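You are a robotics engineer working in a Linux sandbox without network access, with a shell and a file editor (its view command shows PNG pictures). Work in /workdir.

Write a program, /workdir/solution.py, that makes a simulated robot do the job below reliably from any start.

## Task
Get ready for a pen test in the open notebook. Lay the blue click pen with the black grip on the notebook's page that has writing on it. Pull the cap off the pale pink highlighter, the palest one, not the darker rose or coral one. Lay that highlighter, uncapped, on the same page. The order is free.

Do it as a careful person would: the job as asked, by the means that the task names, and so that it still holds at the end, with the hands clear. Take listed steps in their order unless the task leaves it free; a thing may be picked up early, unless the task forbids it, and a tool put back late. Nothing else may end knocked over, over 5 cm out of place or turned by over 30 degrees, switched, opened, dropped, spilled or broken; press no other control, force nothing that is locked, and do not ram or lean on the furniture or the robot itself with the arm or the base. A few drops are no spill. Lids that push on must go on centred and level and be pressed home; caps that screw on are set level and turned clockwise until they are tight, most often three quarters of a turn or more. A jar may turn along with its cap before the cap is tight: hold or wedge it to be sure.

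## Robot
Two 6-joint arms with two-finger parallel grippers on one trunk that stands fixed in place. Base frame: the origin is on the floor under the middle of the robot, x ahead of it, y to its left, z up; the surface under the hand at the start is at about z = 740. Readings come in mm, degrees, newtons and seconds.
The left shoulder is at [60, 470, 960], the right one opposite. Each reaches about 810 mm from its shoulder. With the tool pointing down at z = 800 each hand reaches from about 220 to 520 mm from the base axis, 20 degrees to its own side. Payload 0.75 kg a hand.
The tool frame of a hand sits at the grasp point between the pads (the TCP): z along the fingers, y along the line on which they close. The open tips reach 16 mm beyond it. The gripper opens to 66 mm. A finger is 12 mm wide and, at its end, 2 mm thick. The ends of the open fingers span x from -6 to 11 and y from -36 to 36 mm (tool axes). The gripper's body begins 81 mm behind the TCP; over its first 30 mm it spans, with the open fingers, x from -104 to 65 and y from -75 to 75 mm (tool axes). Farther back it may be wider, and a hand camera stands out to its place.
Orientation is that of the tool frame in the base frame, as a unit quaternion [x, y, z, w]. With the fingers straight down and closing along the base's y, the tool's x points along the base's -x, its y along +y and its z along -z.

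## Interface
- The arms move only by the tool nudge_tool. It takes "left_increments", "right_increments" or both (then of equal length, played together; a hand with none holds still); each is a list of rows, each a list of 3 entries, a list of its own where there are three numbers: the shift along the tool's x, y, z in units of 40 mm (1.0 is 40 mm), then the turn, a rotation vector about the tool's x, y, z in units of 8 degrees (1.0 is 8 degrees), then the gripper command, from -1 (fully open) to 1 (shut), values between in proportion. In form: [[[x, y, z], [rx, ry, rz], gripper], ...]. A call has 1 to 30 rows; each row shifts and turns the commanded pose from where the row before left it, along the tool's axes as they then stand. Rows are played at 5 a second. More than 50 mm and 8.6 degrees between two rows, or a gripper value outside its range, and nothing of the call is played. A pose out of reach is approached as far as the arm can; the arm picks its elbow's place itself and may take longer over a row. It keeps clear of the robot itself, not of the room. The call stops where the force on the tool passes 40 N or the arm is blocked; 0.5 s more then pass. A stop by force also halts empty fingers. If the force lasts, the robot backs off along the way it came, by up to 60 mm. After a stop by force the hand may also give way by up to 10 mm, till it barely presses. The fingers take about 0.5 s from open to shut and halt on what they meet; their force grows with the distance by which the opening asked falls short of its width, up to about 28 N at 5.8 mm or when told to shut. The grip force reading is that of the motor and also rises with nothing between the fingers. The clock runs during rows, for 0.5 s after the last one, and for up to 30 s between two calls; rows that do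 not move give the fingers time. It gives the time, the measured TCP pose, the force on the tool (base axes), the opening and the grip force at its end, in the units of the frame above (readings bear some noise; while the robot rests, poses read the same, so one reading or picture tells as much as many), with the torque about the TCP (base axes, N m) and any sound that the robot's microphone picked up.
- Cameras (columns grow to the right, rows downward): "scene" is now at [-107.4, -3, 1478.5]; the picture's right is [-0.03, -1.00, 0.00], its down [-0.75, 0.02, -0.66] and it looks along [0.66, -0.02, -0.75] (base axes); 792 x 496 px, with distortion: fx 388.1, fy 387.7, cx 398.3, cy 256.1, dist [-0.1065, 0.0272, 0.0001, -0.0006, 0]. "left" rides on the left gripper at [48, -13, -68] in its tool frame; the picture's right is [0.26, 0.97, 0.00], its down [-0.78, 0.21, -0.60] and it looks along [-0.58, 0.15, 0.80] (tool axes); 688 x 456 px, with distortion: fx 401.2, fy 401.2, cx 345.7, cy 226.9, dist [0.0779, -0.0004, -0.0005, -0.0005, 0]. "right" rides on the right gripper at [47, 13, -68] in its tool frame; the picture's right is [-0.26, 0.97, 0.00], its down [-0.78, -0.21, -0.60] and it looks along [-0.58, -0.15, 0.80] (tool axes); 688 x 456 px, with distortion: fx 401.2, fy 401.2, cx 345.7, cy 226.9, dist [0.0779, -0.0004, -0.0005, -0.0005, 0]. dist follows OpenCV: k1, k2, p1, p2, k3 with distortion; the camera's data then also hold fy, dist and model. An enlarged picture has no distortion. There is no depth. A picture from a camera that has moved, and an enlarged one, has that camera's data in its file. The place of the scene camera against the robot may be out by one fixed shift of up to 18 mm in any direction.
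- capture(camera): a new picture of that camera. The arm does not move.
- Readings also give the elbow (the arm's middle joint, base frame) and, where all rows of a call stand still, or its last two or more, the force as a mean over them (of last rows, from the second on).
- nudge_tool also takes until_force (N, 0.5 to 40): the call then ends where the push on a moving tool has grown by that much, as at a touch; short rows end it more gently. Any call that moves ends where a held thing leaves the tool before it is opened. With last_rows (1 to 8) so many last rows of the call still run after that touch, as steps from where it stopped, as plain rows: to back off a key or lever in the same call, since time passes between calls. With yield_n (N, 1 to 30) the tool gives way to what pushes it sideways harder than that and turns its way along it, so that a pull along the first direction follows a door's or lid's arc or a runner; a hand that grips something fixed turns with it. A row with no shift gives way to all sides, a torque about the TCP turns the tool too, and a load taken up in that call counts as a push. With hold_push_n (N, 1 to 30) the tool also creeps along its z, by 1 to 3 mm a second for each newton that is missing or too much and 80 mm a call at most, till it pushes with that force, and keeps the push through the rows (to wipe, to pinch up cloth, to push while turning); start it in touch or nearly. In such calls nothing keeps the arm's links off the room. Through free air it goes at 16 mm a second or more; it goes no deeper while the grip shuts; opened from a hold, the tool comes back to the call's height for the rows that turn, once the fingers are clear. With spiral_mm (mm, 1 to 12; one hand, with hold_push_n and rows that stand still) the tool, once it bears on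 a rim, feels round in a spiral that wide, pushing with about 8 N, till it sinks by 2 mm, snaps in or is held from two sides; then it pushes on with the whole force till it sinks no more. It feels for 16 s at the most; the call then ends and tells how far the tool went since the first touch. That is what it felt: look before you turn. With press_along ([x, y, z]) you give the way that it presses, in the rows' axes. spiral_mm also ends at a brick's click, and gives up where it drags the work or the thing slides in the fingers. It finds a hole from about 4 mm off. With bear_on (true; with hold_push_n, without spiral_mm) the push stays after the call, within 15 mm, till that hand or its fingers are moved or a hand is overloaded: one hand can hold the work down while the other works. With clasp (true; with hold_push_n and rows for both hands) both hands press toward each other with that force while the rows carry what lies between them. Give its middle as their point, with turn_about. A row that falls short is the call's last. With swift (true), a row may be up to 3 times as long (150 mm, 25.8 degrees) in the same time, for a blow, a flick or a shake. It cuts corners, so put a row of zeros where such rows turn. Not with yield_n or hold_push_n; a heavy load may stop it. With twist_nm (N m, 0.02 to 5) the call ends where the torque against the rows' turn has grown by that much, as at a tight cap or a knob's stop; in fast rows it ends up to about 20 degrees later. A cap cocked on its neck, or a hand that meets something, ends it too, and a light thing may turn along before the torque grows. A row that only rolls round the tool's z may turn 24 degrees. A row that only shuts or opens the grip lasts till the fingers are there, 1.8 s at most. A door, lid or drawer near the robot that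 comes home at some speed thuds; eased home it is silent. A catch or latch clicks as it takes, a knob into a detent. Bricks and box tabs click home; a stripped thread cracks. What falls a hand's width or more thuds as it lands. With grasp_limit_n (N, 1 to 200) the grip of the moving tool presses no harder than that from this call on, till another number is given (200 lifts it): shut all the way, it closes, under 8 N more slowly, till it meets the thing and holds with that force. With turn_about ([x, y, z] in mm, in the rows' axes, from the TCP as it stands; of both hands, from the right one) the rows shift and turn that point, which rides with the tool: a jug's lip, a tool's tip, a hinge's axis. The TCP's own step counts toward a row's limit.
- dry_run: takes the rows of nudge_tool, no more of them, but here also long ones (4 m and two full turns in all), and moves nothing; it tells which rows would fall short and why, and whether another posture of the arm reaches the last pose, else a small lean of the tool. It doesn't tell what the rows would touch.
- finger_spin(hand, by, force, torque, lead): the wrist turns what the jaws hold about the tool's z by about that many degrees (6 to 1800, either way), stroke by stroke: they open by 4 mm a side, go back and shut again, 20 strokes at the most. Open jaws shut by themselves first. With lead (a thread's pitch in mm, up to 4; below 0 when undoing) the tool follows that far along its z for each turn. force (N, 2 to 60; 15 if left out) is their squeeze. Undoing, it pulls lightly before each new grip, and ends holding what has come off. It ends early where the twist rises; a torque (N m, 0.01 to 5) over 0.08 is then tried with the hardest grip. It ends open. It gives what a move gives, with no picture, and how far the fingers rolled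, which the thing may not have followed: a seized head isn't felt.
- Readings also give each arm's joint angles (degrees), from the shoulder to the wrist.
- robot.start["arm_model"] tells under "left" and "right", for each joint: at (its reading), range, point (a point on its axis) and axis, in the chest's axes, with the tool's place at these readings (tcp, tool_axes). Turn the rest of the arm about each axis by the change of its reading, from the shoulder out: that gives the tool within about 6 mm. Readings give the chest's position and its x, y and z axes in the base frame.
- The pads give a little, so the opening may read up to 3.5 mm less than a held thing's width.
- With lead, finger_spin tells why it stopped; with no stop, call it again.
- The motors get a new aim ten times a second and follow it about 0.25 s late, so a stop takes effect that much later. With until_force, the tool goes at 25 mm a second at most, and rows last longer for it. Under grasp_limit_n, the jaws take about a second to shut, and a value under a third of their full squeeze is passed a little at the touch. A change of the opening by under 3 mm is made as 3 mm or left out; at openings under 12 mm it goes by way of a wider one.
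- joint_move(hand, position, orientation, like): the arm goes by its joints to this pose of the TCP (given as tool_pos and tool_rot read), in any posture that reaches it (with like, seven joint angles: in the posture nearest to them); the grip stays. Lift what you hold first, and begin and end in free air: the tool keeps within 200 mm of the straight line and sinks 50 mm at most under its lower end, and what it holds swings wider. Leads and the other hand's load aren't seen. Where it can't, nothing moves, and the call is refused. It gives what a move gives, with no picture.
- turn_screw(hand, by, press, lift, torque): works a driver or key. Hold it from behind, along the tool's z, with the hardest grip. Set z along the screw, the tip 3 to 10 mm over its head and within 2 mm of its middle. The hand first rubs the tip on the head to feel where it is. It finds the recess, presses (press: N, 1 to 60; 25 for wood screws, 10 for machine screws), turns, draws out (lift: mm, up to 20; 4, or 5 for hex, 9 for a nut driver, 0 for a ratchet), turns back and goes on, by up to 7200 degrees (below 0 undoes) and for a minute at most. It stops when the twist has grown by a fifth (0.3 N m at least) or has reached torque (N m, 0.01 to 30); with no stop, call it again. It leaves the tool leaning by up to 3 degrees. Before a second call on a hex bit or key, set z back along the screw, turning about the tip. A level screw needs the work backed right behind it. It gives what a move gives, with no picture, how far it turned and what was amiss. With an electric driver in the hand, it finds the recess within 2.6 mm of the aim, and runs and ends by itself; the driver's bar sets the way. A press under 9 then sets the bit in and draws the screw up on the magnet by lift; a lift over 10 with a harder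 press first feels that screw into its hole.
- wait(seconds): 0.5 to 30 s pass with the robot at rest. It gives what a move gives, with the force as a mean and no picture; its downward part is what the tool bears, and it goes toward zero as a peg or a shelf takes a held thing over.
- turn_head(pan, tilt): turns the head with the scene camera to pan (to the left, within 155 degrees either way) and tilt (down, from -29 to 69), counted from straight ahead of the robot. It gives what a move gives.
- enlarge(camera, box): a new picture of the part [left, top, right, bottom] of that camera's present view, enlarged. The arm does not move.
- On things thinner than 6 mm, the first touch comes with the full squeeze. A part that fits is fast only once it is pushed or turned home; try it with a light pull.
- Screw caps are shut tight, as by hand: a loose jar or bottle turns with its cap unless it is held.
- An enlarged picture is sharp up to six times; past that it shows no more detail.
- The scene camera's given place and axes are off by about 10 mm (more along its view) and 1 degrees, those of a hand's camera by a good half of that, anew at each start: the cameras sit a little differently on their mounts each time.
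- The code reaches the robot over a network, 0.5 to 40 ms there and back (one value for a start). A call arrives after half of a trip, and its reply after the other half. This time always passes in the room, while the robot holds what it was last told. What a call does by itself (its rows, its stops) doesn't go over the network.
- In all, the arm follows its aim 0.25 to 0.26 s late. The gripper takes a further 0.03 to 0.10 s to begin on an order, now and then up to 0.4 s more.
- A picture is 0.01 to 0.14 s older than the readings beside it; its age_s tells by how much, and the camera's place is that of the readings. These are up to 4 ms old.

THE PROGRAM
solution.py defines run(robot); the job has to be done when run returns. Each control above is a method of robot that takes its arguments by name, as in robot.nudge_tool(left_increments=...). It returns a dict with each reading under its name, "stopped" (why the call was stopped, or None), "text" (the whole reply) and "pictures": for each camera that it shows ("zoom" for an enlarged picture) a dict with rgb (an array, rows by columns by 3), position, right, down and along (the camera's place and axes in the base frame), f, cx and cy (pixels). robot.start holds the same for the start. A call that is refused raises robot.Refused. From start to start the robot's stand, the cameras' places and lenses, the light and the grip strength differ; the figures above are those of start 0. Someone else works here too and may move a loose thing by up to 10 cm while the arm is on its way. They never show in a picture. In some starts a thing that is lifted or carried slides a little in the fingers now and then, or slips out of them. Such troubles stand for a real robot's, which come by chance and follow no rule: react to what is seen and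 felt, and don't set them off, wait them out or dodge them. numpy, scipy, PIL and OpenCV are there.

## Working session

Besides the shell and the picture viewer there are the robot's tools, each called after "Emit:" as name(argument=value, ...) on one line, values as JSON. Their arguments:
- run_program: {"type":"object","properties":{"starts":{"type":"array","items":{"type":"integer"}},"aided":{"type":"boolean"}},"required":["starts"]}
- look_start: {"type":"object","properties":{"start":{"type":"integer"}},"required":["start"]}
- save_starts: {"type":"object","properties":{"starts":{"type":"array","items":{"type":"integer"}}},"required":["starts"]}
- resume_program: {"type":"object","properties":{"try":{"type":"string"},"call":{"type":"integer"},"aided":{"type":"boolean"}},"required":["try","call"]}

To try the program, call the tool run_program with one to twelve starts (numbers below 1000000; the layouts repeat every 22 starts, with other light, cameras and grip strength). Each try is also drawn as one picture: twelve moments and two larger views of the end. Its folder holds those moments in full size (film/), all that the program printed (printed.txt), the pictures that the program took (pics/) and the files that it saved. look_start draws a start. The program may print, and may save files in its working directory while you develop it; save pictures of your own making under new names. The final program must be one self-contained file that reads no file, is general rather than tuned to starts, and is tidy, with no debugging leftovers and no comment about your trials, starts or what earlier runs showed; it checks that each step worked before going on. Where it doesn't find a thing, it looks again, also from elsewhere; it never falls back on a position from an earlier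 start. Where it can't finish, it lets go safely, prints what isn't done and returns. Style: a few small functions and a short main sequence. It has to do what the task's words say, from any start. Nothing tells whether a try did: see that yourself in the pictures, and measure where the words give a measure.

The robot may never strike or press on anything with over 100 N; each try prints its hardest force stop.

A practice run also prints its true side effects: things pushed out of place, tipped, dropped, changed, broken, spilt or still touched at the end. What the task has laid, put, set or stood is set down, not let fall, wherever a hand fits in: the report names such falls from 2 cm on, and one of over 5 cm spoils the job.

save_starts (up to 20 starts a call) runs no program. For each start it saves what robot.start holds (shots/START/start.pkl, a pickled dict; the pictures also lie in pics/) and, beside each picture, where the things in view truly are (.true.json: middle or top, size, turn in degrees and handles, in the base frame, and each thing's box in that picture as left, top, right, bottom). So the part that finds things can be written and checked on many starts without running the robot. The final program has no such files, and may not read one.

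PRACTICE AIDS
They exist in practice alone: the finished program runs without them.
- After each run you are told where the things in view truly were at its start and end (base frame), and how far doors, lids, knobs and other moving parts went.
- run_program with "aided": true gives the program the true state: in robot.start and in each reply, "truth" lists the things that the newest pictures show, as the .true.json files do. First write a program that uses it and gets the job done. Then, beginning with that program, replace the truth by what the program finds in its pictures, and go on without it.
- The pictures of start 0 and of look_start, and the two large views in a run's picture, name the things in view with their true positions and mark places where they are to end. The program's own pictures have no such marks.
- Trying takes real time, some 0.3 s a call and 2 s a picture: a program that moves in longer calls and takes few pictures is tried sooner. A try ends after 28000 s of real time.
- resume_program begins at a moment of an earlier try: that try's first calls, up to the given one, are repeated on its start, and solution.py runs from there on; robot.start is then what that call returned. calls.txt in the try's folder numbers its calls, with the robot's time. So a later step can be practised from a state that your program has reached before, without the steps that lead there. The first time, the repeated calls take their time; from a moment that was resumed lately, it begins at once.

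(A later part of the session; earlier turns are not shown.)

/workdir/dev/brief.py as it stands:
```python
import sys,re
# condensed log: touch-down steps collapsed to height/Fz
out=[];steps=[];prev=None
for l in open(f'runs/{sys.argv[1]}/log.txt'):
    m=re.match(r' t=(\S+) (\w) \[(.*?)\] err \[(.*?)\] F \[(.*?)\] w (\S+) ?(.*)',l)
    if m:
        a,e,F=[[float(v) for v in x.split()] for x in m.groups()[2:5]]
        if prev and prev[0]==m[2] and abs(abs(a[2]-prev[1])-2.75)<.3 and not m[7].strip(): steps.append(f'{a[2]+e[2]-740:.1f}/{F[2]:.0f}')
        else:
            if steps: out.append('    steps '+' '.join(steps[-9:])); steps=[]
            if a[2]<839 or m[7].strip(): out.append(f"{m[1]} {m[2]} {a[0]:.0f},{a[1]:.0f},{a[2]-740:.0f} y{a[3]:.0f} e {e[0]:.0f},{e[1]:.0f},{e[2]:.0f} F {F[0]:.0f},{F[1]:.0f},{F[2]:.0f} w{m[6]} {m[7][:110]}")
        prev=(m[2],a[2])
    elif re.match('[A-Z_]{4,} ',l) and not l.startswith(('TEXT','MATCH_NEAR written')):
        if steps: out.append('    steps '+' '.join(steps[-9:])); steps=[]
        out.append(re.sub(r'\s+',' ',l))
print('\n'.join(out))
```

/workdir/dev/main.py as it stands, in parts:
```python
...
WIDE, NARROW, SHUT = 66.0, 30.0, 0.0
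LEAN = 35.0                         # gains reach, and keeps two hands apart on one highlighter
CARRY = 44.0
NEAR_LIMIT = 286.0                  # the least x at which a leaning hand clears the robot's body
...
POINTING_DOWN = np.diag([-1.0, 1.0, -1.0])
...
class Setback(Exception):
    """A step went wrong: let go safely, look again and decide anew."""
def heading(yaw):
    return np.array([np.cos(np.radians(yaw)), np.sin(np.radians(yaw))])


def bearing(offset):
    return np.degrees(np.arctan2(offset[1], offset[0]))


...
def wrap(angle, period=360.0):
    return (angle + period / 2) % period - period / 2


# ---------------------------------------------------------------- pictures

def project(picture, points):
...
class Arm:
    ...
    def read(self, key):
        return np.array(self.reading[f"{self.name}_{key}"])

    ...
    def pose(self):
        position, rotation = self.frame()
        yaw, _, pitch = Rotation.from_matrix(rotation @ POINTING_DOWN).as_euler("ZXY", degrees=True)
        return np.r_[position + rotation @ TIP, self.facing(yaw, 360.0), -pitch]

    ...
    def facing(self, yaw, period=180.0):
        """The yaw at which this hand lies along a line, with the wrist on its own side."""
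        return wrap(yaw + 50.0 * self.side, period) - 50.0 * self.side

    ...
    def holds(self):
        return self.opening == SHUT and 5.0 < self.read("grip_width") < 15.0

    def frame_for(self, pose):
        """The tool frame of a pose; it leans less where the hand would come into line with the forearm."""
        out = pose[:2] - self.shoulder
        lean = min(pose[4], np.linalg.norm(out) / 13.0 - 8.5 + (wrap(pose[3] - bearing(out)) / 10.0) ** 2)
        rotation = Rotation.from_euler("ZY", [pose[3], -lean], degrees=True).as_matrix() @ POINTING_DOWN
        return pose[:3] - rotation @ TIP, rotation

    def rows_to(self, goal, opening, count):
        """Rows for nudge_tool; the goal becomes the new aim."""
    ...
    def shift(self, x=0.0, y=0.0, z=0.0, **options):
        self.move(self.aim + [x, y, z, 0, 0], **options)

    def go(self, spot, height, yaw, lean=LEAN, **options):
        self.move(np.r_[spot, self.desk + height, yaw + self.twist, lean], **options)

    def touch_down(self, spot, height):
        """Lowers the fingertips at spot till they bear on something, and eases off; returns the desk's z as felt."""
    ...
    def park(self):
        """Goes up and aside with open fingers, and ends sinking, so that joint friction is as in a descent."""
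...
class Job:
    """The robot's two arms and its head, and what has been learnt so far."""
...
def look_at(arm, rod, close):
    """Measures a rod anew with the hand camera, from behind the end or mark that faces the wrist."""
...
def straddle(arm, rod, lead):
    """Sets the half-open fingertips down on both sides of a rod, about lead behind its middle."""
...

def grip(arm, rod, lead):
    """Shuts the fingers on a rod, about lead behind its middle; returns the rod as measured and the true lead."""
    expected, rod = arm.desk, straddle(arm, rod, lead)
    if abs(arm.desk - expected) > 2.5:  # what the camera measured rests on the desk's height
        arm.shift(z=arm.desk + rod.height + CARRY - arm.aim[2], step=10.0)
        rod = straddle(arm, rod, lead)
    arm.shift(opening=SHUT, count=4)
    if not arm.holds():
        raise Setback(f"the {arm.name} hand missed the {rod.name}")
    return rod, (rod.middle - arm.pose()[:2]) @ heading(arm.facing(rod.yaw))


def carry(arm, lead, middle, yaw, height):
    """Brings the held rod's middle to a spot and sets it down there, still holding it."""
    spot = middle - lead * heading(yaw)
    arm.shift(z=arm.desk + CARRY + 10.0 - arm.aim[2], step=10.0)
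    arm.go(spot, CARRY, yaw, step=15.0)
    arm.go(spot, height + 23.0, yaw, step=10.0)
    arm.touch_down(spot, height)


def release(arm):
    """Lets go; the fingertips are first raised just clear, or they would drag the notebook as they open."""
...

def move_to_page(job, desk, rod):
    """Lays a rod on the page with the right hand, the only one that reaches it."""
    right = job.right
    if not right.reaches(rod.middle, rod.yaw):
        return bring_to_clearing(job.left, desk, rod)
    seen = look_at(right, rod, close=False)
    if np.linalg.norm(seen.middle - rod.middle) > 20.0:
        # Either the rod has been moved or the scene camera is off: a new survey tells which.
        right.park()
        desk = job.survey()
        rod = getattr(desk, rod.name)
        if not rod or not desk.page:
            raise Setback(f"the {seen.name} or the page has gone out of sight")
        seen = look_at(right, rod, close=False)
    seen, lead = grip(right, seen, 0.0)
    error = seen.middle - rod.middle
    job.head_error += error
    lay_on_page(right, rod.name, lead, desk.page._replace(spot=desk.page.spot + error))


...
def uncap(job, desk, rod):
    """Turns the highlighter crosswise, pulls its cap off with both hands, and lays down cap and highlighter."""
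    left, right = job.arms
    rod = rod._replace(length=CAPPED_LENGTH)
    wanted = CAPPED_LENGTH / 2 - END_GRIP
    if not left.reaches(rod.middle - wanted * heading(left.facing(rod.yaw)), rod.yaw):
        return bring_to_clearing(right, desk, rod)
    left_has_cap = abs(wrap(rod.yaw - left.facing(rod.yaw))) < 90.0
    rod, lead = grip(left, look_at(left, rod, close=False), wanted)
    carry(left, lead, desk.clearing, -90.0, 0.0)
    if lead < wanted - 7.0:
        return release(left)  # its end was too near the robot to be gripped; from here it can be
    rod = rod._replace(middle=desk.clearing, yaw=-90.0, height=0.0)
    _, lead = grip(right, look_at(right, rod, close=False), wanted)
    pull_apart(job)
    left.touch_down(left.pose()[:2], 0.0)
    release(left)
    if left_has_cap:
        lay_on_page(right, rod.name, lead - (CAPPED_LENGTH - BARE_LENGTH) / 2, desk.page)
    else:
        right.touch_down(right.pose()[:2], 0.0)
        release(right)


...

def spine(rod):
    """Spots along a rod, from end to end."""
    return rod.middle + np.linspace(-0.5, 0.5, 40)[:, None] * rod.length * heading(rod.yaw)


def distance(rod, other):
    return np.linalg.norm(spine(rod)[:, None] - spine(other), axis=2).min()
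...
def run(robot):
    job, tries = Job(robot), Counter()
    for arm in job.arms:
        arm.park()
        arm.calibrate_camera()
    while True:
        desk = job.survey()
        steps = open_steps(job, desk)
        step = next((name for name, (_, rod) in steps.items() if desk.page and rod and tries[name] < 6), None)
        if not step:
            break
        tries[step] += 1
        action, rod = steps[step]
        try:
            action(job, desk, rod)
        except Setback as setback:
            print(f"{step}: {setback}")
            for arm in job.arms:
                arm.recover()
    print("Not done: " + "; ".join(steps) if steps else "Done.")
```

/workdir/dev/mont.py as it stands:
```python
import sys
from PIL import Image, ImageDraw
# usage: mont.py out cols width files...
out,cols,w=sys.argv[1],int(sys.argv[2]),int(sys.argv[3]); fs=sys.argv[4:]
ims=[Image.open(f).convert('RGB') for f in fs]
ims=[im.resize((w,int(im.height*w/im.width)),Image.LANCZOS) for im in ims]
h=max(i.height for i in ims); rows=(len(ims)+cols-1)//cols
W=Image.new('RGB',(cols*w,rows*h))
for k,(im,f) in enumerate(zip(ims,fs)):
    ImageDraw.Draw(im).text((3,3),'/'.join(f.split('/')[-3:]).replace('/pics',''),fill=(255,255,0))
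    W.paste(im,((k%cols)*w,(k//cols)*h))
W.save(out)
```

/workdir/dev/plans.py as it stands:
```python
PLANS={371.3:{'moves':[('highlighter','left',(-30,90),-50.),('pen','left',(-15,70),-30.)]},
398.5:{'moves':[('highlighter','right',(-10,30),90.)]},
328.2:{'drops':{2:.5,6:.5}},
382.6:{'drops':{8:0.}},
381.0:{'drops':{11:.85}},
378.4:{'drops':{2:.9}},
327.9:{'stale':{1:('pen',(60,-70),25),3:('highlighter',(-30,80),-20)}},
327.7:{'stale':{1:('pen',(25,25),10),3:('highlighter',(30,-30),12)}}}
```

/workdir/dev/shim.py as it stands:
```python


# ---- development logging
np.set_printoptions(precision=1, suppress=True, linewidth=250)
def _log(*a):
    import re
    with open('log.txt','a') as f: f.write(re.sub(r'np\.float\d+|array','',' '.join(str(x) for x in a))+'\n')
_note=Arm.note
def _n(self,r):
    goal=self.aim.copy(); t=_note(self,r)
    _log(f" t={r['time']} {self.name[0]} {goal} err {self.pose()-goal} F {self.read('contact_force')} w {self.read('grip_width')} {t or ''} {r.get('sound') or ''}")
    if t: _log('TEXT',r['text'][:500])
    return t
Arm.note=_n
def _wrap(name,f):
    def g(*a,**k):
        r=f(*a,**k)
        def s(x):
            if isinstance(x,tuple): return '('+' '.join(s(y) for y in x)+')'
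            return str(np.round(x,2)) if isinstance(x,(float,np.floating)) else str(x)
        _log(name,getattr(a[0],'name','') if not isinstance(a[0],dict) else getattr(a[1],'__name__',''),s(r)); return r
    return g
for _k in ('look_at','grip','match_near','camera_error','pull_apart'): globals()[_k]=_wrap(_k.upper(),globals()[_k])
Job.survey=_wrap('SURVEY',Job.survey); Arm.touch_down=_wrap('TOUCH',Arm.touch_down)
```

View /workdir/runs/015_start22/film.png

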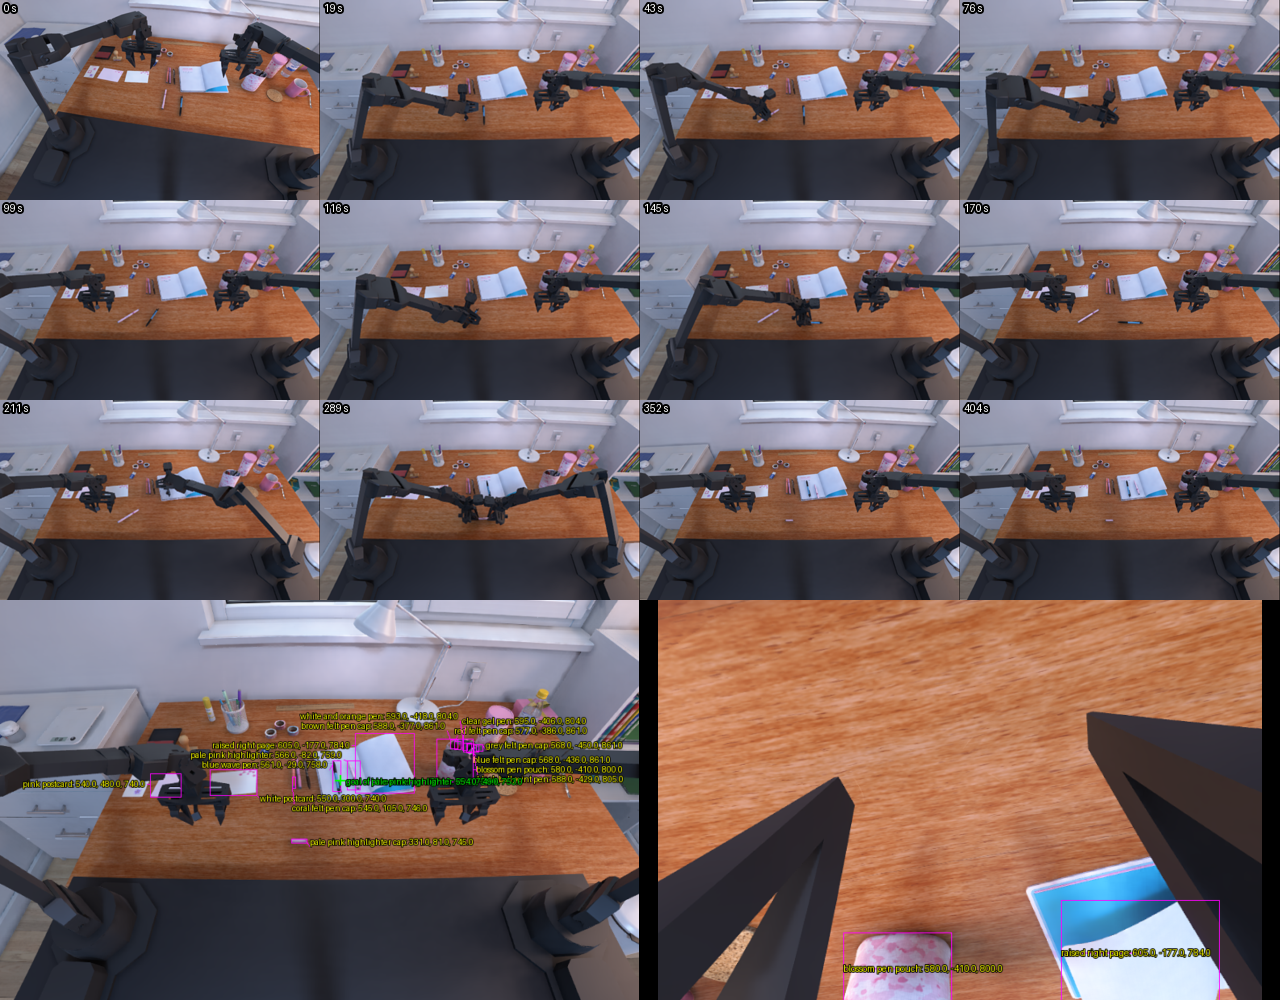

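```bash
cd /workdir && cat > dev/t20.py <<'EOF'
import glob,re,numpy as np
for f in sorted(glob.glob('runs/01[2-9]_*/log.txt')):
    L=open(f).read().split('\n'); cl=None; left=False
    for l in L:
        n=[float(x) for x in re.findall(r'-?\d+\.?\d*',l)]
        if l.startswith('SURVEY'): cl=np.array(n[-2:]); left=False; k=0
        if l.startswith('GRIP left ((highl'): left=True
        if left and l.startswith('LOOK_AT right'): print(f[5:16],np.round(np.array(n[:2])-cl,1),end='  ')
    print()
EOF
python3 dev/t20.py; awk 'length>120{print FILENAME": "FNR": "length}' dev/main.py; wc -l dev/main.py
```

```text
012_start10 [ -3.9 -10.4]  012_start10 [ -5.5 -10.9]  012_start10 [-4.1  2.5]  012_start10 [-4.5  2.9]  
012_start11 [18. -1.]  012_start11 [14.5  1.1]  
012_start12 [0.6 9.9]  012_start12 [4.  6.9]  012_start12 [3.4 3.2]  
012_start14 [15.7 17.1]  012_start14 [16.1 17.2]  012_start14 [13.   5.7]  012_start14 [14.5  4.1]  
012_start8/ [ 8.2 -2.8]  012_start8/ [ 4.4 -1.9]  012_start8/ [ 6.9 14.2]  012_start8/ [ 6.2 11.7]  
012_start9/ [-20.   -1.1]  012_start9/ [-14.5  -4.9]  


014_start24 [-6.5 21.7]  014_start24 [ 0.3 20. ]  

014_start26 [-12.2  24. ]  014_start26 [-4.9 23.2]  014_start26 [-4.4 19.5]  
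014_start27 [-0.3  8.1]  014_start27 [-4.6 11.6]  014_start27 [-2.8 19.7]  
014_start28 [12.5 48. ]  014_start28 [16.  29.4]  014_start28 [14.3 33.1]  014_start28 [10.4 20.8]  014_start28 [12.  21.5]  

015_start22 [ 9.6 35.9]  015_start22 [ 2.1 40.8]  
015_start23 [-9.8 -4.9]  015_start23 [-7.3 -5.7]  015_start23 [-5.7 -1.6]  
015_start25 [11.4  7.1]  015_start25 [11.3  5.2]  
015_start29 [-24.4   7. ]  015_start29 [-18.5   8.6]  
602 dev/main.py
```

```bash
cd /workdir && cp dev/main.py dev/main_v2.py && python3 - <<'EOF'
s=open('dev/main.py').read()
def rep(a,b):
    global s
    assert s.count(a)==1,a
    s=s.replace(a,b)
rep('''    def frame_for(self, pose):
        """The tool frame of a pose; it leans less where the hand would come into line with the forearm."""
        out = pose[:2] - self.shoulder
        lean = min(pose[4], np.linalg.norm(out) / 13.0 - 8.5 + (wrap(pose[3] - bearing(out)) / 10.0) ** 2)
        rotation = Rotation.from_euler("ZY", [pose[3], -lean], degrees=True).as_matrix() @ POINTING_DOWN
''','''    def lean_at(self, pose):
        """The lean of a pose, lessened where the hand would come into line with the forearm."""
        out = pose[:2] - self.shoulder
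        return min(pose[4], np.linalg.norm(out) / 13.0 - 8.5 + (wrap(pose[3] - bearing(out)) / 10.0) ** 2)

    def frame_for(self, pose):
        rotation = Rotation.from_euler("ZY", [pose[3], -self.lean_at(pose)], degrees=True).as_matrix() @ POINTING_DOWN
''')
rep('''    spot = middle - lead * heading(yaw)
    arm.shift(z=arm.desk + CARRY + 10.0 - arm.aim[2], step=10.0)
    arm.go(spot, CARRY, yaw, step=15.0)
    arm.go(spot, height + 23.0, yaw, step=10.0)
''','''    spot = middle - lead * heading(yaw)
    lean = LEAN if height else arm.lean_at(arm.aim)  # the page takes the full reach; elsewhere the rod stays level
    arm.shift(z=arm.desk + CARRY + 10.0 - arm.aim[2], step=10.0)
    arm.go(spot, CARRY, yaw, lean, step=15.0)
    arm.go(spot, height + 23.0, yaw, lean, step=10.0)
''')
rep('''    if lead < wanted - 7.0:
        return release(left)  # its end was too near the robot to be gripped; from here it can be
''','''    if lead < wanted - 7.0 or left.aim[4] < LEAN - 3.0:
        return release(left)  # this grip leaves the other hand no room; from here a better one can be taken
''')
open('dev/main.py','w').write(s)
EOF
awk 'length>120{print FILENAME": "FNR": "length}' dev/main.py
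cat dev/main.py dev/shim.py dev/harness.py dev/plans.py > solution.py; python3 -m pyflakes dev/main.py 2>&1 | head
```

```text
python3.13: No module named pyflakes
```

Emit:
run_program(starts=[22,26,28])

```text
start 22: the program ran to its end; ended at 450 s after 426 calls; force stops 0; side effects: none; picture: runs/016_start22/film.png
truly, at the start (base frame, mm): blue wave pen middle [365.0, 1.0, 745.0], turned -90.0 degrees; notebook's left page top [554.0, -50.0, 753.0], turned -81.0 degrees; pale pink highlighter middle [408.0, 100.0, 745.0], turned -90.0 degrees; pale pink highlighter cap middle [351.0, 100.0, 745.0], turned -90.0 degrees; red felt pen cap middle [577.0, -386.0, 861.0], turned 78.0 degrees; brown felt pen cap middle [588.0, -377.0, 861.0], turned -12.0 degrees; raised right page middle [605.0, -177.0, 786.0], its own corners [[493.0, -133.0, 753.0], [514.0, -258.0, 802.0], [716.0, -227.0, 802.0], [698.0, -101.0, 753.0]], 96% lying open; coral felt pen cap middle [545.0, 105.0, 746.0], turned -87.0 degrees; blue wave pen clip middle [409.0, 6.0, 747.0], turned to -0.0 degrees (shut 0.0, open 12.0); rose highlighter cap middle [541.0, 86.0, 746.0], turned -83.0 degrees; blue wave pen button middle [434.0, 0.0, 744.0], slid to -0.0 (shut 0.0, open 5.0); white postcard middle [550.0, 300.0, 740.0], turned -84.0 degrees; blue felt pen cap middle [568.0, -436.0, 861.0], turned 79.0 degrees; clear gel pen button middle [597.0, -425.0, 870.0], slid to -0.0 (shut 0.0, open 5.0); notebook cover middle [606.0, -193.0, 742.0], turned to 180.0 degrees (shut 0.0, open 180.0); grey felt pen cap middle [568.0, -450.0, 861.0], turned 167.0 degrees
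truly, at the end (base frame, mm): blue wave pen middle [560.0, -27.0, 758.0], turned 98.0 degrees; notebook's left page top [553.0, -50.0, 753.0], turned -81.0 degrees; pale pink highlighter middle [567.0, -78.0, 759.0], turned 97.0 degrees; pale pink highlighter cap middle [338.0, 67.0, 745.0], turned 179.0 degrees; white postcard middle [550.0, 300.0, 740.0], turned -84.0 degrees; red felt pen cap middle [577.0, -386.0, 861.0], turned 78.0 degrees; brown felt pen cap middle [588.0, -377.0, 861.0], turned -12.0 degrees; blue felt pen cap middle [568.0, -436.0, 861.0], turned 79.0 degrees; blossom pen pouch middle [580.0, -410.0, 800.0]; white and orange pen middle [593.0, -418.0, 804.0], turned 106.0 degrees; black ballpoint pen middle [588.0, -429.0, 805.0], turned 89.0 degrees; coral felt pen cap middle [545.0, 105.0, 746.0], turned -87.0 degrees; pink postcard middle [540.0, 480.0, 740.0], turned -95.0 degrees; raised right page middle [605.0, -177.0, 785.0], its own corners [[493.0, -133.0, 753.0], [514.0, -259.0, 800.0], [716.0, -227.0, 800.0], [698.0, -101.0, 753.0]], 96% lying open; blue wave pen button middle [491.0, -35.0, 758.0], slid to -0.0 (shut 0.0, open 5.0); rose highlighter cap middle [541.0, 86.0, 746.0], turned -83.0 degrees
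truly, parts that move: blue wave pen clip turns from 0 (shut) to 12 (open) degrees: -0 at the start, -0 to -0 on the way, -0 at the end; blue wave pen button slides from 0 (shut) to 5 (open) mm: -0 at the start, -0 to -0 on the way, -0 at the end; clear gel pen button slides from 0 (shut) to 5 (open) mm: -0 at the start, -0 to -0 on the way, -0 at the end; notebook cover turns from 0 (shut) to 180 (open) degrees: 180 at the start, 180 to 180 on the way, 180 at the end; brown gel pen tip slides from 0 (shut) to 4 (open) mm: -0 at the start, -0 to -0 on the way, -0 at the end; brown gel pen clip turns from 0 (shut) to 12 (open) degrees: -0 at the start, -0 to -0 on the way, -0 at the end; brown gel pen button slides from 0 (shut) to 5 (open) mm: -0 at the start, -0 to -0 on the way, -0 at the end; pink gel pen button slides from 0 (shut) to 5 (open) mm: -0 at the start, -0 to -0 on the way, -0 at the end
Done.

start 26: the program ran to its end; ended at 299 s after 275 calls; force stops 0; side effects: none; picture: runs/016_start26/film.png
truly, at the start (base frame, mm): blue wave pen middle [315.0, -49.0, 745.0], turned -90.0 degrees; notebook's left page top [504.0, -100.0, 753.0], turned -81.0 degrees; pale pink highlighter middle [357.0, 50.0, 745.0], turned -90.0 degrees; pale pink highlighter cap middle [301.0, 50.0, 745.0], turned -90.0 degrees; white postcard middle [500.0, 250.0, 740.0], turned -84.0 degrees; coral felt pen cap middle [495.0, 55.0, 746.0], turned -87.0 degrees; raised right page middle [555.0, -227.0, 786.0], its own corners [[443.0, -183.0, 753.0], [464.0, -308.0, 802.0], [666.0, -276.0, 802.0], [648.0, -151.0, 753.0]], 96% lying open; rose highlighter cap middle [491.0, 36.0, 746.0], turned -83.0 degrees; brown felt pen cap middle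 [538.0, -427.0, 861.0], turned -12.0 degrees; red felt pen cap middle [527.0, -436.0, 861.0], turned 78.0 degrees; coral felt pen middle [551.0, 58.0, 745.0], turned -87.0 degrees; rose highlighter middle [547.0, 43.0, 745.0], turned -83.0 degrees; blue wave pen clip middle [359.0, -43.0, 747.0], turned to -0.0 degrees (shut 0.0, open 12.0); brown gel pen middle [530.0, 13.0, 745.0], turned -81.0 degrees; notebook cover middle [556.0, -243.0, 742.0], turned to 180.0 degrees (shut 0.0, open 180.0); blue felt pen cap middle [518.0, -486.0, 861.0], turned 79.0 degrees
truly, at the end (base frame, mm): blue wave pen middle [510.0, -78.0, 758.0], turned -83.0 degrees; notebook's left page top [504.0, -100.0, 753.0], turned -81.0 degrees; pale pink highlighter middle [251.0, 28.0, 745.0], turned -34.0 degrees; white postcard middle [500.0, 250.0, 740.0], turned -84.0 degrees; pale pink highlighter cap middle [336.0, 85.0, 745.0], turned 179.0 degrees; pink postcard middle [490.0, 430.0, 740.0], turned -95.0 degrees; raised right page middle [555.0, -227.0, 786.0], its own corners [[443.0, -183.0, 753.0], [464.0, -308.0, 801.0], [666.0, -277.0, 801.0], [648.0, -151.0, 753.0]], 96% lying open; notebook cover middle [556.0, -243.0, 742.0], turned to 180.0 degrees (shut 0.0, open 180.0); blossom pen pouch middle [530.0, -460.0, 800.0]; blossom notebook middle [534.0, -96.0, 747.0], turned -81.0 degrees; coral felt pen cap middle [495.0, 55.0, 746.0], turned -87.0 degrees; rose highlighter cap middle [491.0, 36.0, 746.0], turned -83.0 degrees; lilac puffy sticker middle [465.0, 558.0, 741.0], turned -90.0 degrees; blue wave pen clip middle [554.0, -67.0, 757.0], turned to -0.0 degrees (shut 0.0, open 12.0); brown gel pen tip middle [471.0, 4.0, 746.0], slid to -0.0 (shut 0.0, open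 4.0); sticker sheet middle [500.0, 570.0, 740.0], turned -90.0 degrees
truly, parts that move: blue wave pen clip turns from 0 (shut) to 12 (open) degrees: -0 at the start, -0 to -0 on the way, -0 at the end; notebook cover turns from 0 (shut) to 180 (open) degrees: 180 at the start, 180 to 180 on the way, 180 at the end; blue wave pen button slides from 0 (shut) to 5 (open) mm: -0 at the start, -0 to -0 on the way, -0 at the end; brown gel pen tip slides from 0 (shut) to 4 (open) mm: -0 at the start, -0 to -0 on the way, -0 at the end; brown gel pen clip turns from 0 (shut) to 12 (open) degrees: -0 at the start, -0 to -0 on the way, -0 at the end; brown gel pen button slides from 0 (shut) to 5 (open) mm: -0 at the start, -0 to -0 on the way, -0 at the end
uncap the highlighter and lay it on the page: right hand: it lost what it held
lay the highlighter on the page: the highlighter is not where it was seen
lay the highlighter on the page: the highlighter is not where it was seen
lay the highlighter on the page: the highlighter is not where it was seen
lay the highlighter on the page: the highlighter is not where it was seen
lay the highlighter on the page: the highlighter is not where it was seen
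lay the highlighter on the page: the highlighter is not where it was seen
Not done: lay the highlighter on the page

start 28: the program ran to its end; ended at 241 s after 244 calls; force stops 0; side effects: none; picture: runs/016_start28/film.png
truly, at the start (base frame, mm): blue wave pen middle [365.0, 1.0, 745.0], turned -90.0 degrees; notebook's left page top [554.0, -50.0, 753.0], turned -81.0 degrees; pale pink highlighter middle [408.0, 100.0, 745.0], turned -90.0 degrees; pale pink highlighter cap middle [351.0, 100.0, 745.0], turned -90.0 degrees; blue wave pen clip middle [409.0, 6.0, 747.0], turned to -0.0 degrees (shut 0.0, open 12.0); blue wave pen button middle [434.0, 0.0, 744.0], slid to -0.0 (shut 0.0, open 5.0); raised right page middle [605.0, -177.0, 786.0], its own corners [[493.0, -133.0, 753.0], [514.0, -258.0, 802.0], [716.0, -227.0, 802.0], [698.0, -101.0, 753.0]], 96% lying open; notebook cover middle [606.0, -193.0, 742.0], turned to 180.0 degrees (shut 0.0, open 180.0); red felt pen cap middle [577.0, -386.0, 861.0], turned 78.0 degrees; brown felt pen cap middle [588.0, -377.0, 861.0], turned -12.0 degrees; blossom notebook middle [584.0, -46.0, 747.0], turned -81.0 degrees; pink gel pen button middle [559.0, -422.0, 872.0], slid to -0.0 (shut 0.0, open 5.0); lilac propelling pencil clip middle [556.0, -424.0, 847.0], turned to -0.0 degrees (shut 0.0, open 12.0); lilac propelling pencil button middle [560.0, -431.0, 874.0], slid to -0.0 (shut 0.0, open 5.0); brown gel pen tip middle [521.0, 54.0, 746.0], slid to -0.0 (shut 0.0, open 4.0); pink gel pen middle [565.0, -411.0, 805.0], turned -115.0 degrees
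truly, at the end (base frame, mm): blue wave pen middle [547.0, -35.0, 758.0], turned -84.0 degrees; notebook's left page top [554.0, -47.0, 753.0], turned -82.0 degrees; pale pink highlighter middle [553.0, -85.0, 759.0], turned 93.0 degrees; pale pink highlighter cap middle [343.0, 68.0, 745.0], turned -179.0 degrees; white postcard middle [550.0, 300.0, 740.0], turned -84.0 degrees; brown felt pen cap middle [588.0, -377.0, 861.0], turned -12.0 degrees; blossom pen pouch middle [580.0, -410.0, 800.0]; coral felt pen cap middle [545.0, 105.0, 746.0], turned -87.0 degrees; raised right page middle [604.0, -175.0, 785.0], its own corners [[492.0, -129.0, 753.0], [512.0, -256.0, 800.0], [714.0, -226.0, 800.0], [698.0, -99.0, 753.0]], 96% lying open; pink postcard middle [540.0, 480.0, 740.0], turned -95.0 degrees; rose highlighter cap middle [541.0, 86.0, 746.0], turned -83.0 degrees; notebook cover middle [604.0, -191.0, 742.0], turned to 180.0 degrees (shut 0.0, open 180.0); brown gel pen tip middle [521.0, 54.0, 746.0], slid to -0.0 (shut 0.0, open 4.0); coral felt pen middle [601.0, 108.0, 745.0], turned -87.0 degrees; brown gel pen middle [580.0, 63.0, 745.0], turned -81.0 degrees; rose highlighter middle [597.0, 93.0, 745.0], turned -83.0 degrees
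truly, parts that move: blue wave pen clip turns from 0 (shut) to 12 (open) degrees: -0 at the start, -0 to -0 on the way, -0 at the end; blue wave pen button slides from 0 (shut) to 5 (open) mm: -0 at the start, -0 to -0 on the way, -0 at the end; notebook cover turns from 0 (shut) to 180 (open) degrees: 180 at the start, 180 to 180 on the way, 180 at the end; pink gel pen button slides from 0 (shut) to 5 (open) mm: -0 at the start, -0 to -0 on the way, -0 at the end; lilac propelling pencil clip turns from 0 (shut) to 12 (open) degrees: -0 at the start, -0 to -0 on the way, -0 at the end; lilac propelling pencil button slides from 0 (shut) to 5 (open) mm: -0 at the start, -0 to -0 on the way, -0 at the end; brown gel pen tip slides from 0 (shut) to 4 (open) mm: -0 at the start, -0 to -0 on the way, -0 at the end; brown gel pen clip turns from 0 (shut) to 12 (open) degrees: -0 at the start, -0 to -0 on the way, -0 at the end
lay the pen on the page: the pen is not where it was seen
Done.
```

```bash
cd /workdir && python3 dev/brief.py 016_start26 | sed -n '/PULL_APART/,$p' | cut -c1-230 | head -48; ls runs/016_start26/pics | tail -44 | grep png | tr '\n' ' '
```

```text
PULL_APART None 
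142.0 l 343,74,32 y-86 e -4,8,-16 F 7,-8,-7 w10.2  
    steps 17.4/4 16.0/6 13.8/5 10.4/6 7.6/5 6.6/10 6.4/11 6.5/6 6.4/0
TOUCH left 746.38 
    steps 6.5/-1 6.5/-4 6.6/-4 6.7/-7 6.7/-9 6.7/-12 8.5/-10
158.8 l 339,80,28 y-86 e -3,9,-19 F 8,-8,-10 w30.2  
167.3 r 344,-112,58 y86 e -4,-3,-16 F 9,9,-10 w9.1  
DROP 11 right 
171.4 r 488,-141,48 y5 e -5,-4,-7 F -11,-12,4 w0.0  
178.4 r 488,-141,48 y5 e -4,-4,-7 F -3,-3,-1 w30.0  
MATCH_NEAR pen_junction (0.97 [516.7 -89.8] 8.0) 
MATCH_NEAR highlighter_end (0.92 [295.5 71.6] 236.0) 
MATCH_NEAR highlighter_end (0.68 [230.3 -26.8] 416.0) 
SURVEY ((0.98 [ 547.6 -105.3] 9.0) (pen [528.6 -88.2] 8.0 138.0 13.0) (highlighter [262.9 22.4] -123.51 118.0 0.0) [343. -42.]) 
190.7 r 256,-85,74 y52 e -3,-3,-7 F -8,-15,1 w65.8  
MATCH_NEAR highlighter_end None 
191.5 r 256,-85,99 y52 e -5,-7,-22 F -1,-3,-8 w65.8  
MATCH_NEAR highlighter_end None 
197.5 r 256,-85,99 y52 e -5,-8,-22 F -2,-3,-9 w65.8  
MATCH_NEAR pen_junction (0.97 [516.8 -89.7] 7.0) 
MATCH_NEAR highlighter_end (0.92 [295.5 71.6] 236.0) 
MATCH_NEAR highlighter_end (0.71 [232.2 -25.6] 417.0) 
SURVEY ((0.98 [ 547.6 -105.3] 9.0) (pen [528.7 -88.2] 7.0 138.0 13.0) (highlighter [263.8 23. ] -123.09 115.98 0.0) [343. -42.]) 
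210.1 r 256,-84,74 y53 e 1,-8,-6 F -8,-15,1 w65.8  
MATCH_NEAR highlighter_end None 
211.0 r 256,-84,99 y53 e -1,-11,-23 F -1,-4,-10 w65.8  
MATCH_NEAR highlighter_end None 
216.9 r 256,-84,99 y53 e -1,-11,-22 F -0,-3,-9 w65.8  
MATCH_NEAR pen_junction (0.97 [516.7 -89.9] 8.0) 
MATCH_NEAR highlighter_end (0.92 [295.5 71.6] 236.0) 
MATCH_NEAR highlighter_end (0.69 [230.3 -26.8] 416.0) 
SURVEY ((0.98 [ 547.6 -105.3] 9.0) (pen [528.6 -88.2] 8.0 138.0 13.0) (highlighter [262.9 22.4] -123.51 118.0 0.0) [343. -42.]) 
229.1 r 256,-85,74 y52 e 1,-6,-5 F -7,-15,1 w65.8  
MATCH_NEAR highlighter_end None 
229.9 r 256,-85,99 y52 e -2,-10,-21 F -1,-3,-9 w65.8  
MATCH_NEAR highlighter_end None 
235.9 r 256,-85,99 y52 e -2,-9,-20 F -2,-4,-9 w65.8  
MATCH_NEAR pen_junction (0.97 [516.8 -89.7] 7.0) 
MATCH_NEAR highlighter_end (0.91 [295.5 71.6] 236.0) 
MATCH_NEAR highlighter_end (0.68 [231.4 -25.1] 416.0) 
SURVEY ((0.98 [ 547.6 -105.3] 9.0) (pen [528.7 -88.2] 7.0 138.0 13.0) (highlighter [263.5 23.2] -123.51 116.0 0.0) [343. -42.]) 
248.3 r 256,-84,74 y52 e 1,-5,-10 F -6,-14,2 w65.8  
MATCH_NEAR highlighter_end None 
249.2 r 256,-84,99 y52 e -2,-9,-28 F -1,-3,-10 w65.8  
MATCH_NEAR highlighter_end None 
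255.2 r 256,-84,99 y52 e -2,-9,-27 F -2,-4,-9 w65.8  
MATCH_NEAR pen_junction (0.97 [516.8 -89.7] 7.0) 
MATCH_NEAR highlighter_end (0.91 [295.5 71.6] 236.0) 
227_scene.png 228_zoom.png 230_right.png 232_right.png 243_scene.png 244_zoom.png 246_right.png 248_right.png 259_scene.png 260_zoom.png 262_right.png 264_right.png 275_scene.png 276_zoom.png 278_right.png 280_right.png 291_scene.png 292_zoom.png 294_right.png 296_right.png 307_scene.png 308_zoom.png 
```

View /workdir/runs/016_start26/film.png

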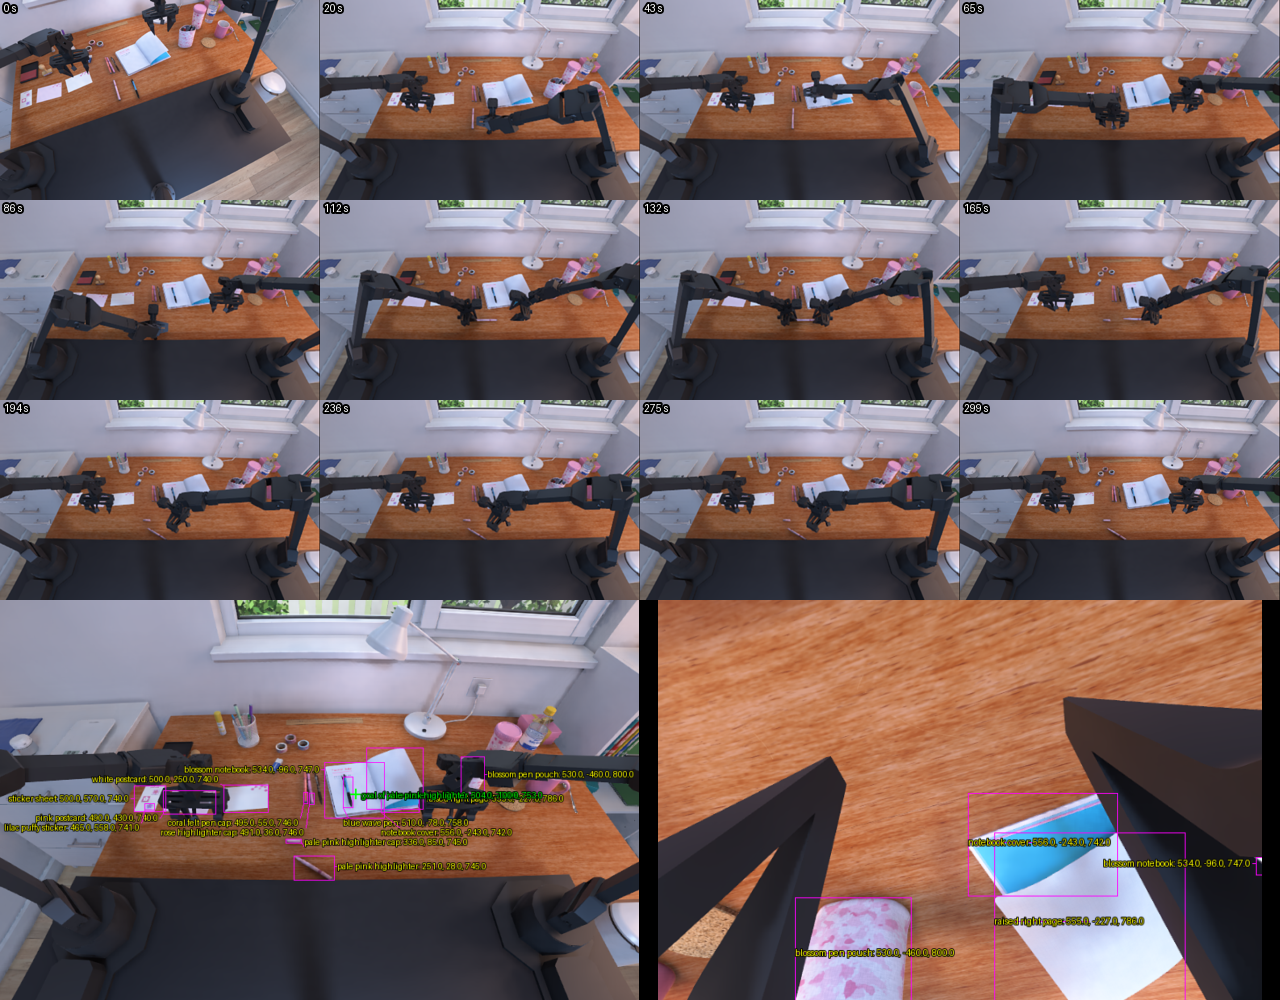

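```bash
cd /workdir && cat dev/main.py > solution.py && cat >> solution.py <<'EOF'

def run(robot):
    job=Job(robot); arm=job.right
    for a in job.arms: a.park()
    def ok(pose):
        keep=arm.aim,arm.command,arm.opening
        rows=arm.rows_to(np.array(pose,float),WIDE,6)
        arm.aim,arm.command,arm.opening=keep
        t=robot.dry_run(right_increments=rows)['text']
        return t
    print(ok([200,0,745,0,0])[:600]); print(ok([330,0,745,0,35])[:300])
    good=ok([330,0,745,0,35])[:25]
    for y in (0,-90,90):
      for yaw in (-30,0,45,90,125):
        out=[]
        for lean in (0,12,24,35):
            lo,hi=170,330
            if ok([hi,y,745,yaw,lean])[:25]!=good: out.append(None); continue
            for _ in range(5):
                m=(lo+hi)/2
                if ok([m,y,745,yaw,lean])[:25]==good: hi=m
                else: lo=m
            out.append(hi)
        print(y,yaw,out)
EOF
```

```text
(no output)
```

Emit:
run_program(starts=[26], aided=true)

```text
start 26: the program ran to its end; ended at 8 s after 319 calls; force stops 0; side effects: none; picture: runs/017_start26/film.png
truly, at the start (base frame, mm): blue wave pen middle [315.0, -49.0, 745.0], turned -90.0 degrees; notebook's left page top [504.0, -100.0, 753.0], turned -81.0 degrees; pale pink highlighter middle [357.0, 50.0, 745.0], turned -90.0 degrees; pale pink highlighter cap middle [301.0, 50.0, 745.0], turned -90.0 degrees; white postcard middle [500.0, 250.0, 740.0], turned -84.0 degrees; coral felt pen cap middle [495.0, 55.0, 746.0], turned -87.0 degrees; raised right page middle [555.0, -227.0, 786.0], its own corners [[443.0, -183.0, 753.0], [464.0, -308.0, 802.0], [666.0, -276.0, 802.0], [648.0, -151.0, 753.0]], 96% lying open; rose highlighter cap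 middle [491.0, 36.0, 746.0], turned -83.0 degrees; brown felt pen cap middle [538.0, -427.0, 861.0], turned -12.0 degrees; red felt pen cap middle [527.0, -436.0, 861.0], turned 78.0 degrees; coral felt pen middle [551.0, 58.0, 745.0], turned -87.0 degrees; rose highlighter middle [547.0, 43.0, 745.0], turned -83.0 degrees; blue wave pen clip middle [359.0, -43.0, 747.0], turned to -0.0 degrees (shut 0.0, open 12.0); brown gel pen middle [530.0, 13.0, 745.0], turned -81.0 degrees; notebook cover middle [556.0, -243.0, 742.0], turned to 180.0 degrees (shut 0.0, open 180.0); blue felt pen cap middle [518.0, -486.0, 861.0], turned 79.0 degrees
truly, at the end (base frame, mm): blue wave pen middle [315.0, -49.0, 745.0], turned -90.0 degrees; notebook's left page top [504.0, -100.0, 753.0], turned -81.0 degrees; pale pink highlighter middle [357.0, 50.0, 745.0], turned -90.0 degrees; white postcard middle [500.0, 250.0, 740.0], turned -84.0 degrees; pink postcard middle [490.0, 430.0, 740.0], turned -95.0 degrees; raised right page middle [555.0, -227.0, 786.0], its own corners [[443.0, -183.0, 753.0], [464.0, -308.0, 802.0], [666.0, -276.0, 802.0], [648.0, -151.0, 753.0]], 96% lying open; pale pink highlighter cap middle [301.0, 50.0, 745.0], turned -90.0 degrees; blue wave pen clip middle [359.0, -43.0, 747.0], turned to -0.0 degrees (shut 0.0, open 12.0); notebook cover middle [556.0, -243.0, 742.0], turned to 180.0 degrees (shut 0.0, open 180.0); blossom pen pouch middle [530.0, -460.0, 800.0]; coral felt pen cap middle [495.0, 55.0, 746.0], turned -87.0 degrees; blossom notebook middle [534.0, -96.0, 747.0], turned -81.0 degrees; rose highlighter cap middle [491.0, 36.0, 746.0], turned -83.0 degrees; lilac puffy sticker middle [465.0, 558.0, 741.0], turned -90.0 degrees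; coral felt pen middle [551.0, 58.0, 745.0], turned -87.0 degrees; sticker sheet middle [500.0, 570.0, 740.0], turned -90.0 degrees
truly, parts that move: blue wave pen clip turns from 0 (shut) to 12 (open) degrees: -0 at the start, -0 to -0 on the way, -0 at the end; notebook cover turns from 0 (shut) to 180 (open) degrees: 180 at the start, 180 to 180 on the way, 180 at the end
right hand would fall short: row 6 (row 6: the arm would meet the robot's body; short by 21.0 mm and 0.0 degrees; no clear posture reaches the last pose from here; it does with the tool turned by [0.0, 15.0, 0.0] degrees about the base axes)
every row is in reach
0 -30 [225.0, 240.0, 260.0, 280.0]
0 0 [230.0, 255.0, 270.0, 285.0]
0 45 [235.0, 250.0, 265.0, 285.0]
0 90 [255.0, 255.0, 255.0, 255.0]
0 125 [255.0, 235.0, 230.0, 220.0]
-90 -30 [225.0, 240.0, 260.0, 280.0]
-90 0 [230.0, 255.0, 270.0, 285.0]
-90 45 [240.0, 250.0, 265.0, 270.0]
-90 90 [255.0, 255.0, 255.0, 255.0]
-90 125 [255.0, 235.0, 230.0, 225.0]
90 -30 [None, None, None, None]
90 0 [None, None, 270.0, 285.0]
90 45 [None, 250.0, 265.0, 285.0]
90 90 [None, 255.0, 255.0, 255.0]
90 125 [None, None, 230.0, 220.0]
```

```bash
cd /workdir && python3 dev/mont.py /tmp/g.png 2 620 runs/016_start26/pics/230_right.png runs/016_start26/pics/228_zoom.png
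```

```text
(no output)
```

View /tmp/g.png

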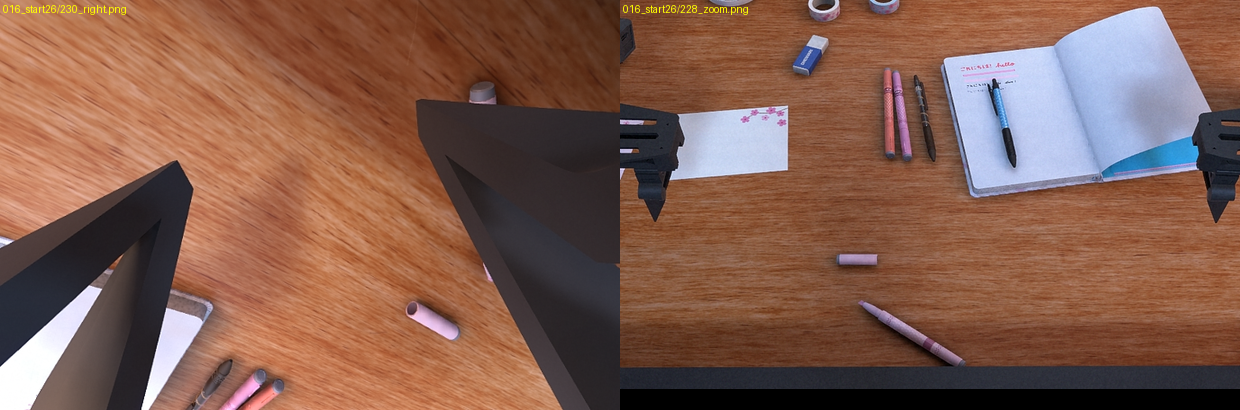

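```bash
cd /workdir && cp dev/main.py dev/main_v3.py && python3 - <<'EOF'
s=open('dev/main.py').read()
def rep(a,b):
    global s
    assert s.count(a)==1,a
    s=s.replace(a,b)
# geometry helpers move up, beside the other small ones
spine='''def spine(rod):
    """Spots along a rod, from end to end."""
    return rod.middle + np.linspace(-0.5, 0.5, 40)[:, None] * rod.length * heading(rod.yaw)


'''
rep(spine,'')
rep('''# ---------------------------------------------------------------- pictures
''',spine+'''def near_robot(rod):
    """Whether a rod reaches in so far that the camera of a leaning hand may not see all of it."""
    return spine(rod)[:, 0].min() < NEAR_LIMIT - 14.0


# ---------------------------------------------------------------- pictures
''')
rep('''def grip(arm, rod, lead):
''','''def close_on(arm, rod):
    arm.shift(opening=SHUT, count=4)
    if not arm.holds():
        raise Setback(f"the {arm.name} hand missed the {rod.name}")


def grip(arm, rod, lead):
''')
rep('''        rod = straddle(arm, rod, lead)
    arm.shift(opening=SHUT, count=4)
    if not arm.holds():
        raise Setback(f"the {arm.name} hand missed the {rod.name}")
''','''        rod = straddle(arm, rod, lead)
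    close_on(arm, rod)
''')
rep('''def move_to_page(job, desk, rod):
''','''def draw_out(job, desk, rod):
    """Fetches a rod from close to the robot, with a nearly upright hand whose wide-open fingers need no close look."""
    spot = max(spine(rod)[10:30], key=lambda part: part[0])
    spot[0] = max(spot[0], NEAR_LIMIT - 26.0)
    arm = job.right if spot[1] < 50.0 else job.left
    yaw = arm.facing(rod.yaw)
    arm.go(spot, 70.0, yaw, lean=12.0)
    arm.go(spot, 21.0, yaw, lean=12.0, step=10.0)
    arm.touch_down(spot, 0.0)
    arm.shift(opening=NARROW, count=6)
    close_on(arm, rod)
    carry(arm, (rod.middle - spot) @ heading(yaw), desk.clearing, arm.facing(90.0), 0.0)
    release(arm)


def move_to_page(job, desk, rod):
''')
rep('''    if lead < wanted - 7.0 or left.aim[4] < LEAN - 3.0:
        return release(left)  # this grip leaves the other hand no room; from here a better one can be taken
''','''    if near_robot(rod) or left.aim[4] < LEAN - 3.0:
        return release(left)  # this grip may leave the other hand no room; from here a better one can be taken
''')
rep('''    rod, lead = grip(left, look_at(left, rod, close=False), wanted)
''','''    rod, lead = grip(left, look_at(left, rod, close=False), wanted)
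''')
rep('''        action, rod = steps[step]
''','''        action, rod = steps[step]
        if tries[step] > 2 and near_robot(rod):
            action = draw_out
''')
open('dev/main.py','w').write(s)
EOF
awk 'length>120{print FILENAME": "FNR": "length}' dev/main.py
sed -n 215,229p runs/016_start26/calls.txt | cut -c1-150
cat dev/main.py dev/shim.py > solution.py; cat >> solution.py <<'EOF'
_J=Job.__init__
def _j(s,r): _J(s,r); s.cap='off'; s.head_error=np.array([5.,0.])
Job.__init__=_j
EOF
grep -E 'SURVEY|GRIP' runs/016_start26/log.txt | head -4
```

```text
215 222.7 s enlarge
216 229.1 s nudge_tool
217 229.1 s capture
218 229.9 s nudge_tool
219 229.9 s capture
220 231.9 s nudge_tool
221 232.6 s nudge_tool
222 233.3 s nudge_tool
223 234.2 s nudge_tool
224 235.9 s nudge_tool
225 236.6 s nudge_tool
226 239.8 s nudge_tool
227 240.7 s nudge_tool
228 241.7 s turn_head
229 241.7 s capture
SURVEY  ((0.99 [ 536.1 -101.5] 9.0) (pen [316. -57.] 0.0 138.0 0.0) (highlighter [348.  45.] -0.0 148.0 0.0) [340. -15.])
GRIP right ((pen [327.  -60.9] 0.0 138.0 0.0) 2.0)
SURVEY  ((0.98 [ 547.6 -105.3] 9.0) (pen [528.  -91.3] 6.0 138.0 13.0) (highlighter [359.   40.8] 0.16 148.0 0.0) [340. -15.])
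GRIP left ((highlighter [349.   55.7] 0.16 142.0 0.0) 50.11)
```

```bash
cd /workdir && sed -i 's/np.array(\[5.,0.\])/np.array([11.,-3.9])/' solution.py && tail -3 solution.py
```

```text
_J=Job.__init__
def _j(s,r): _J(s,r); s.cap='off'; s.head_error=np.array([11.,-3.9])
Job.__init__=_j
```

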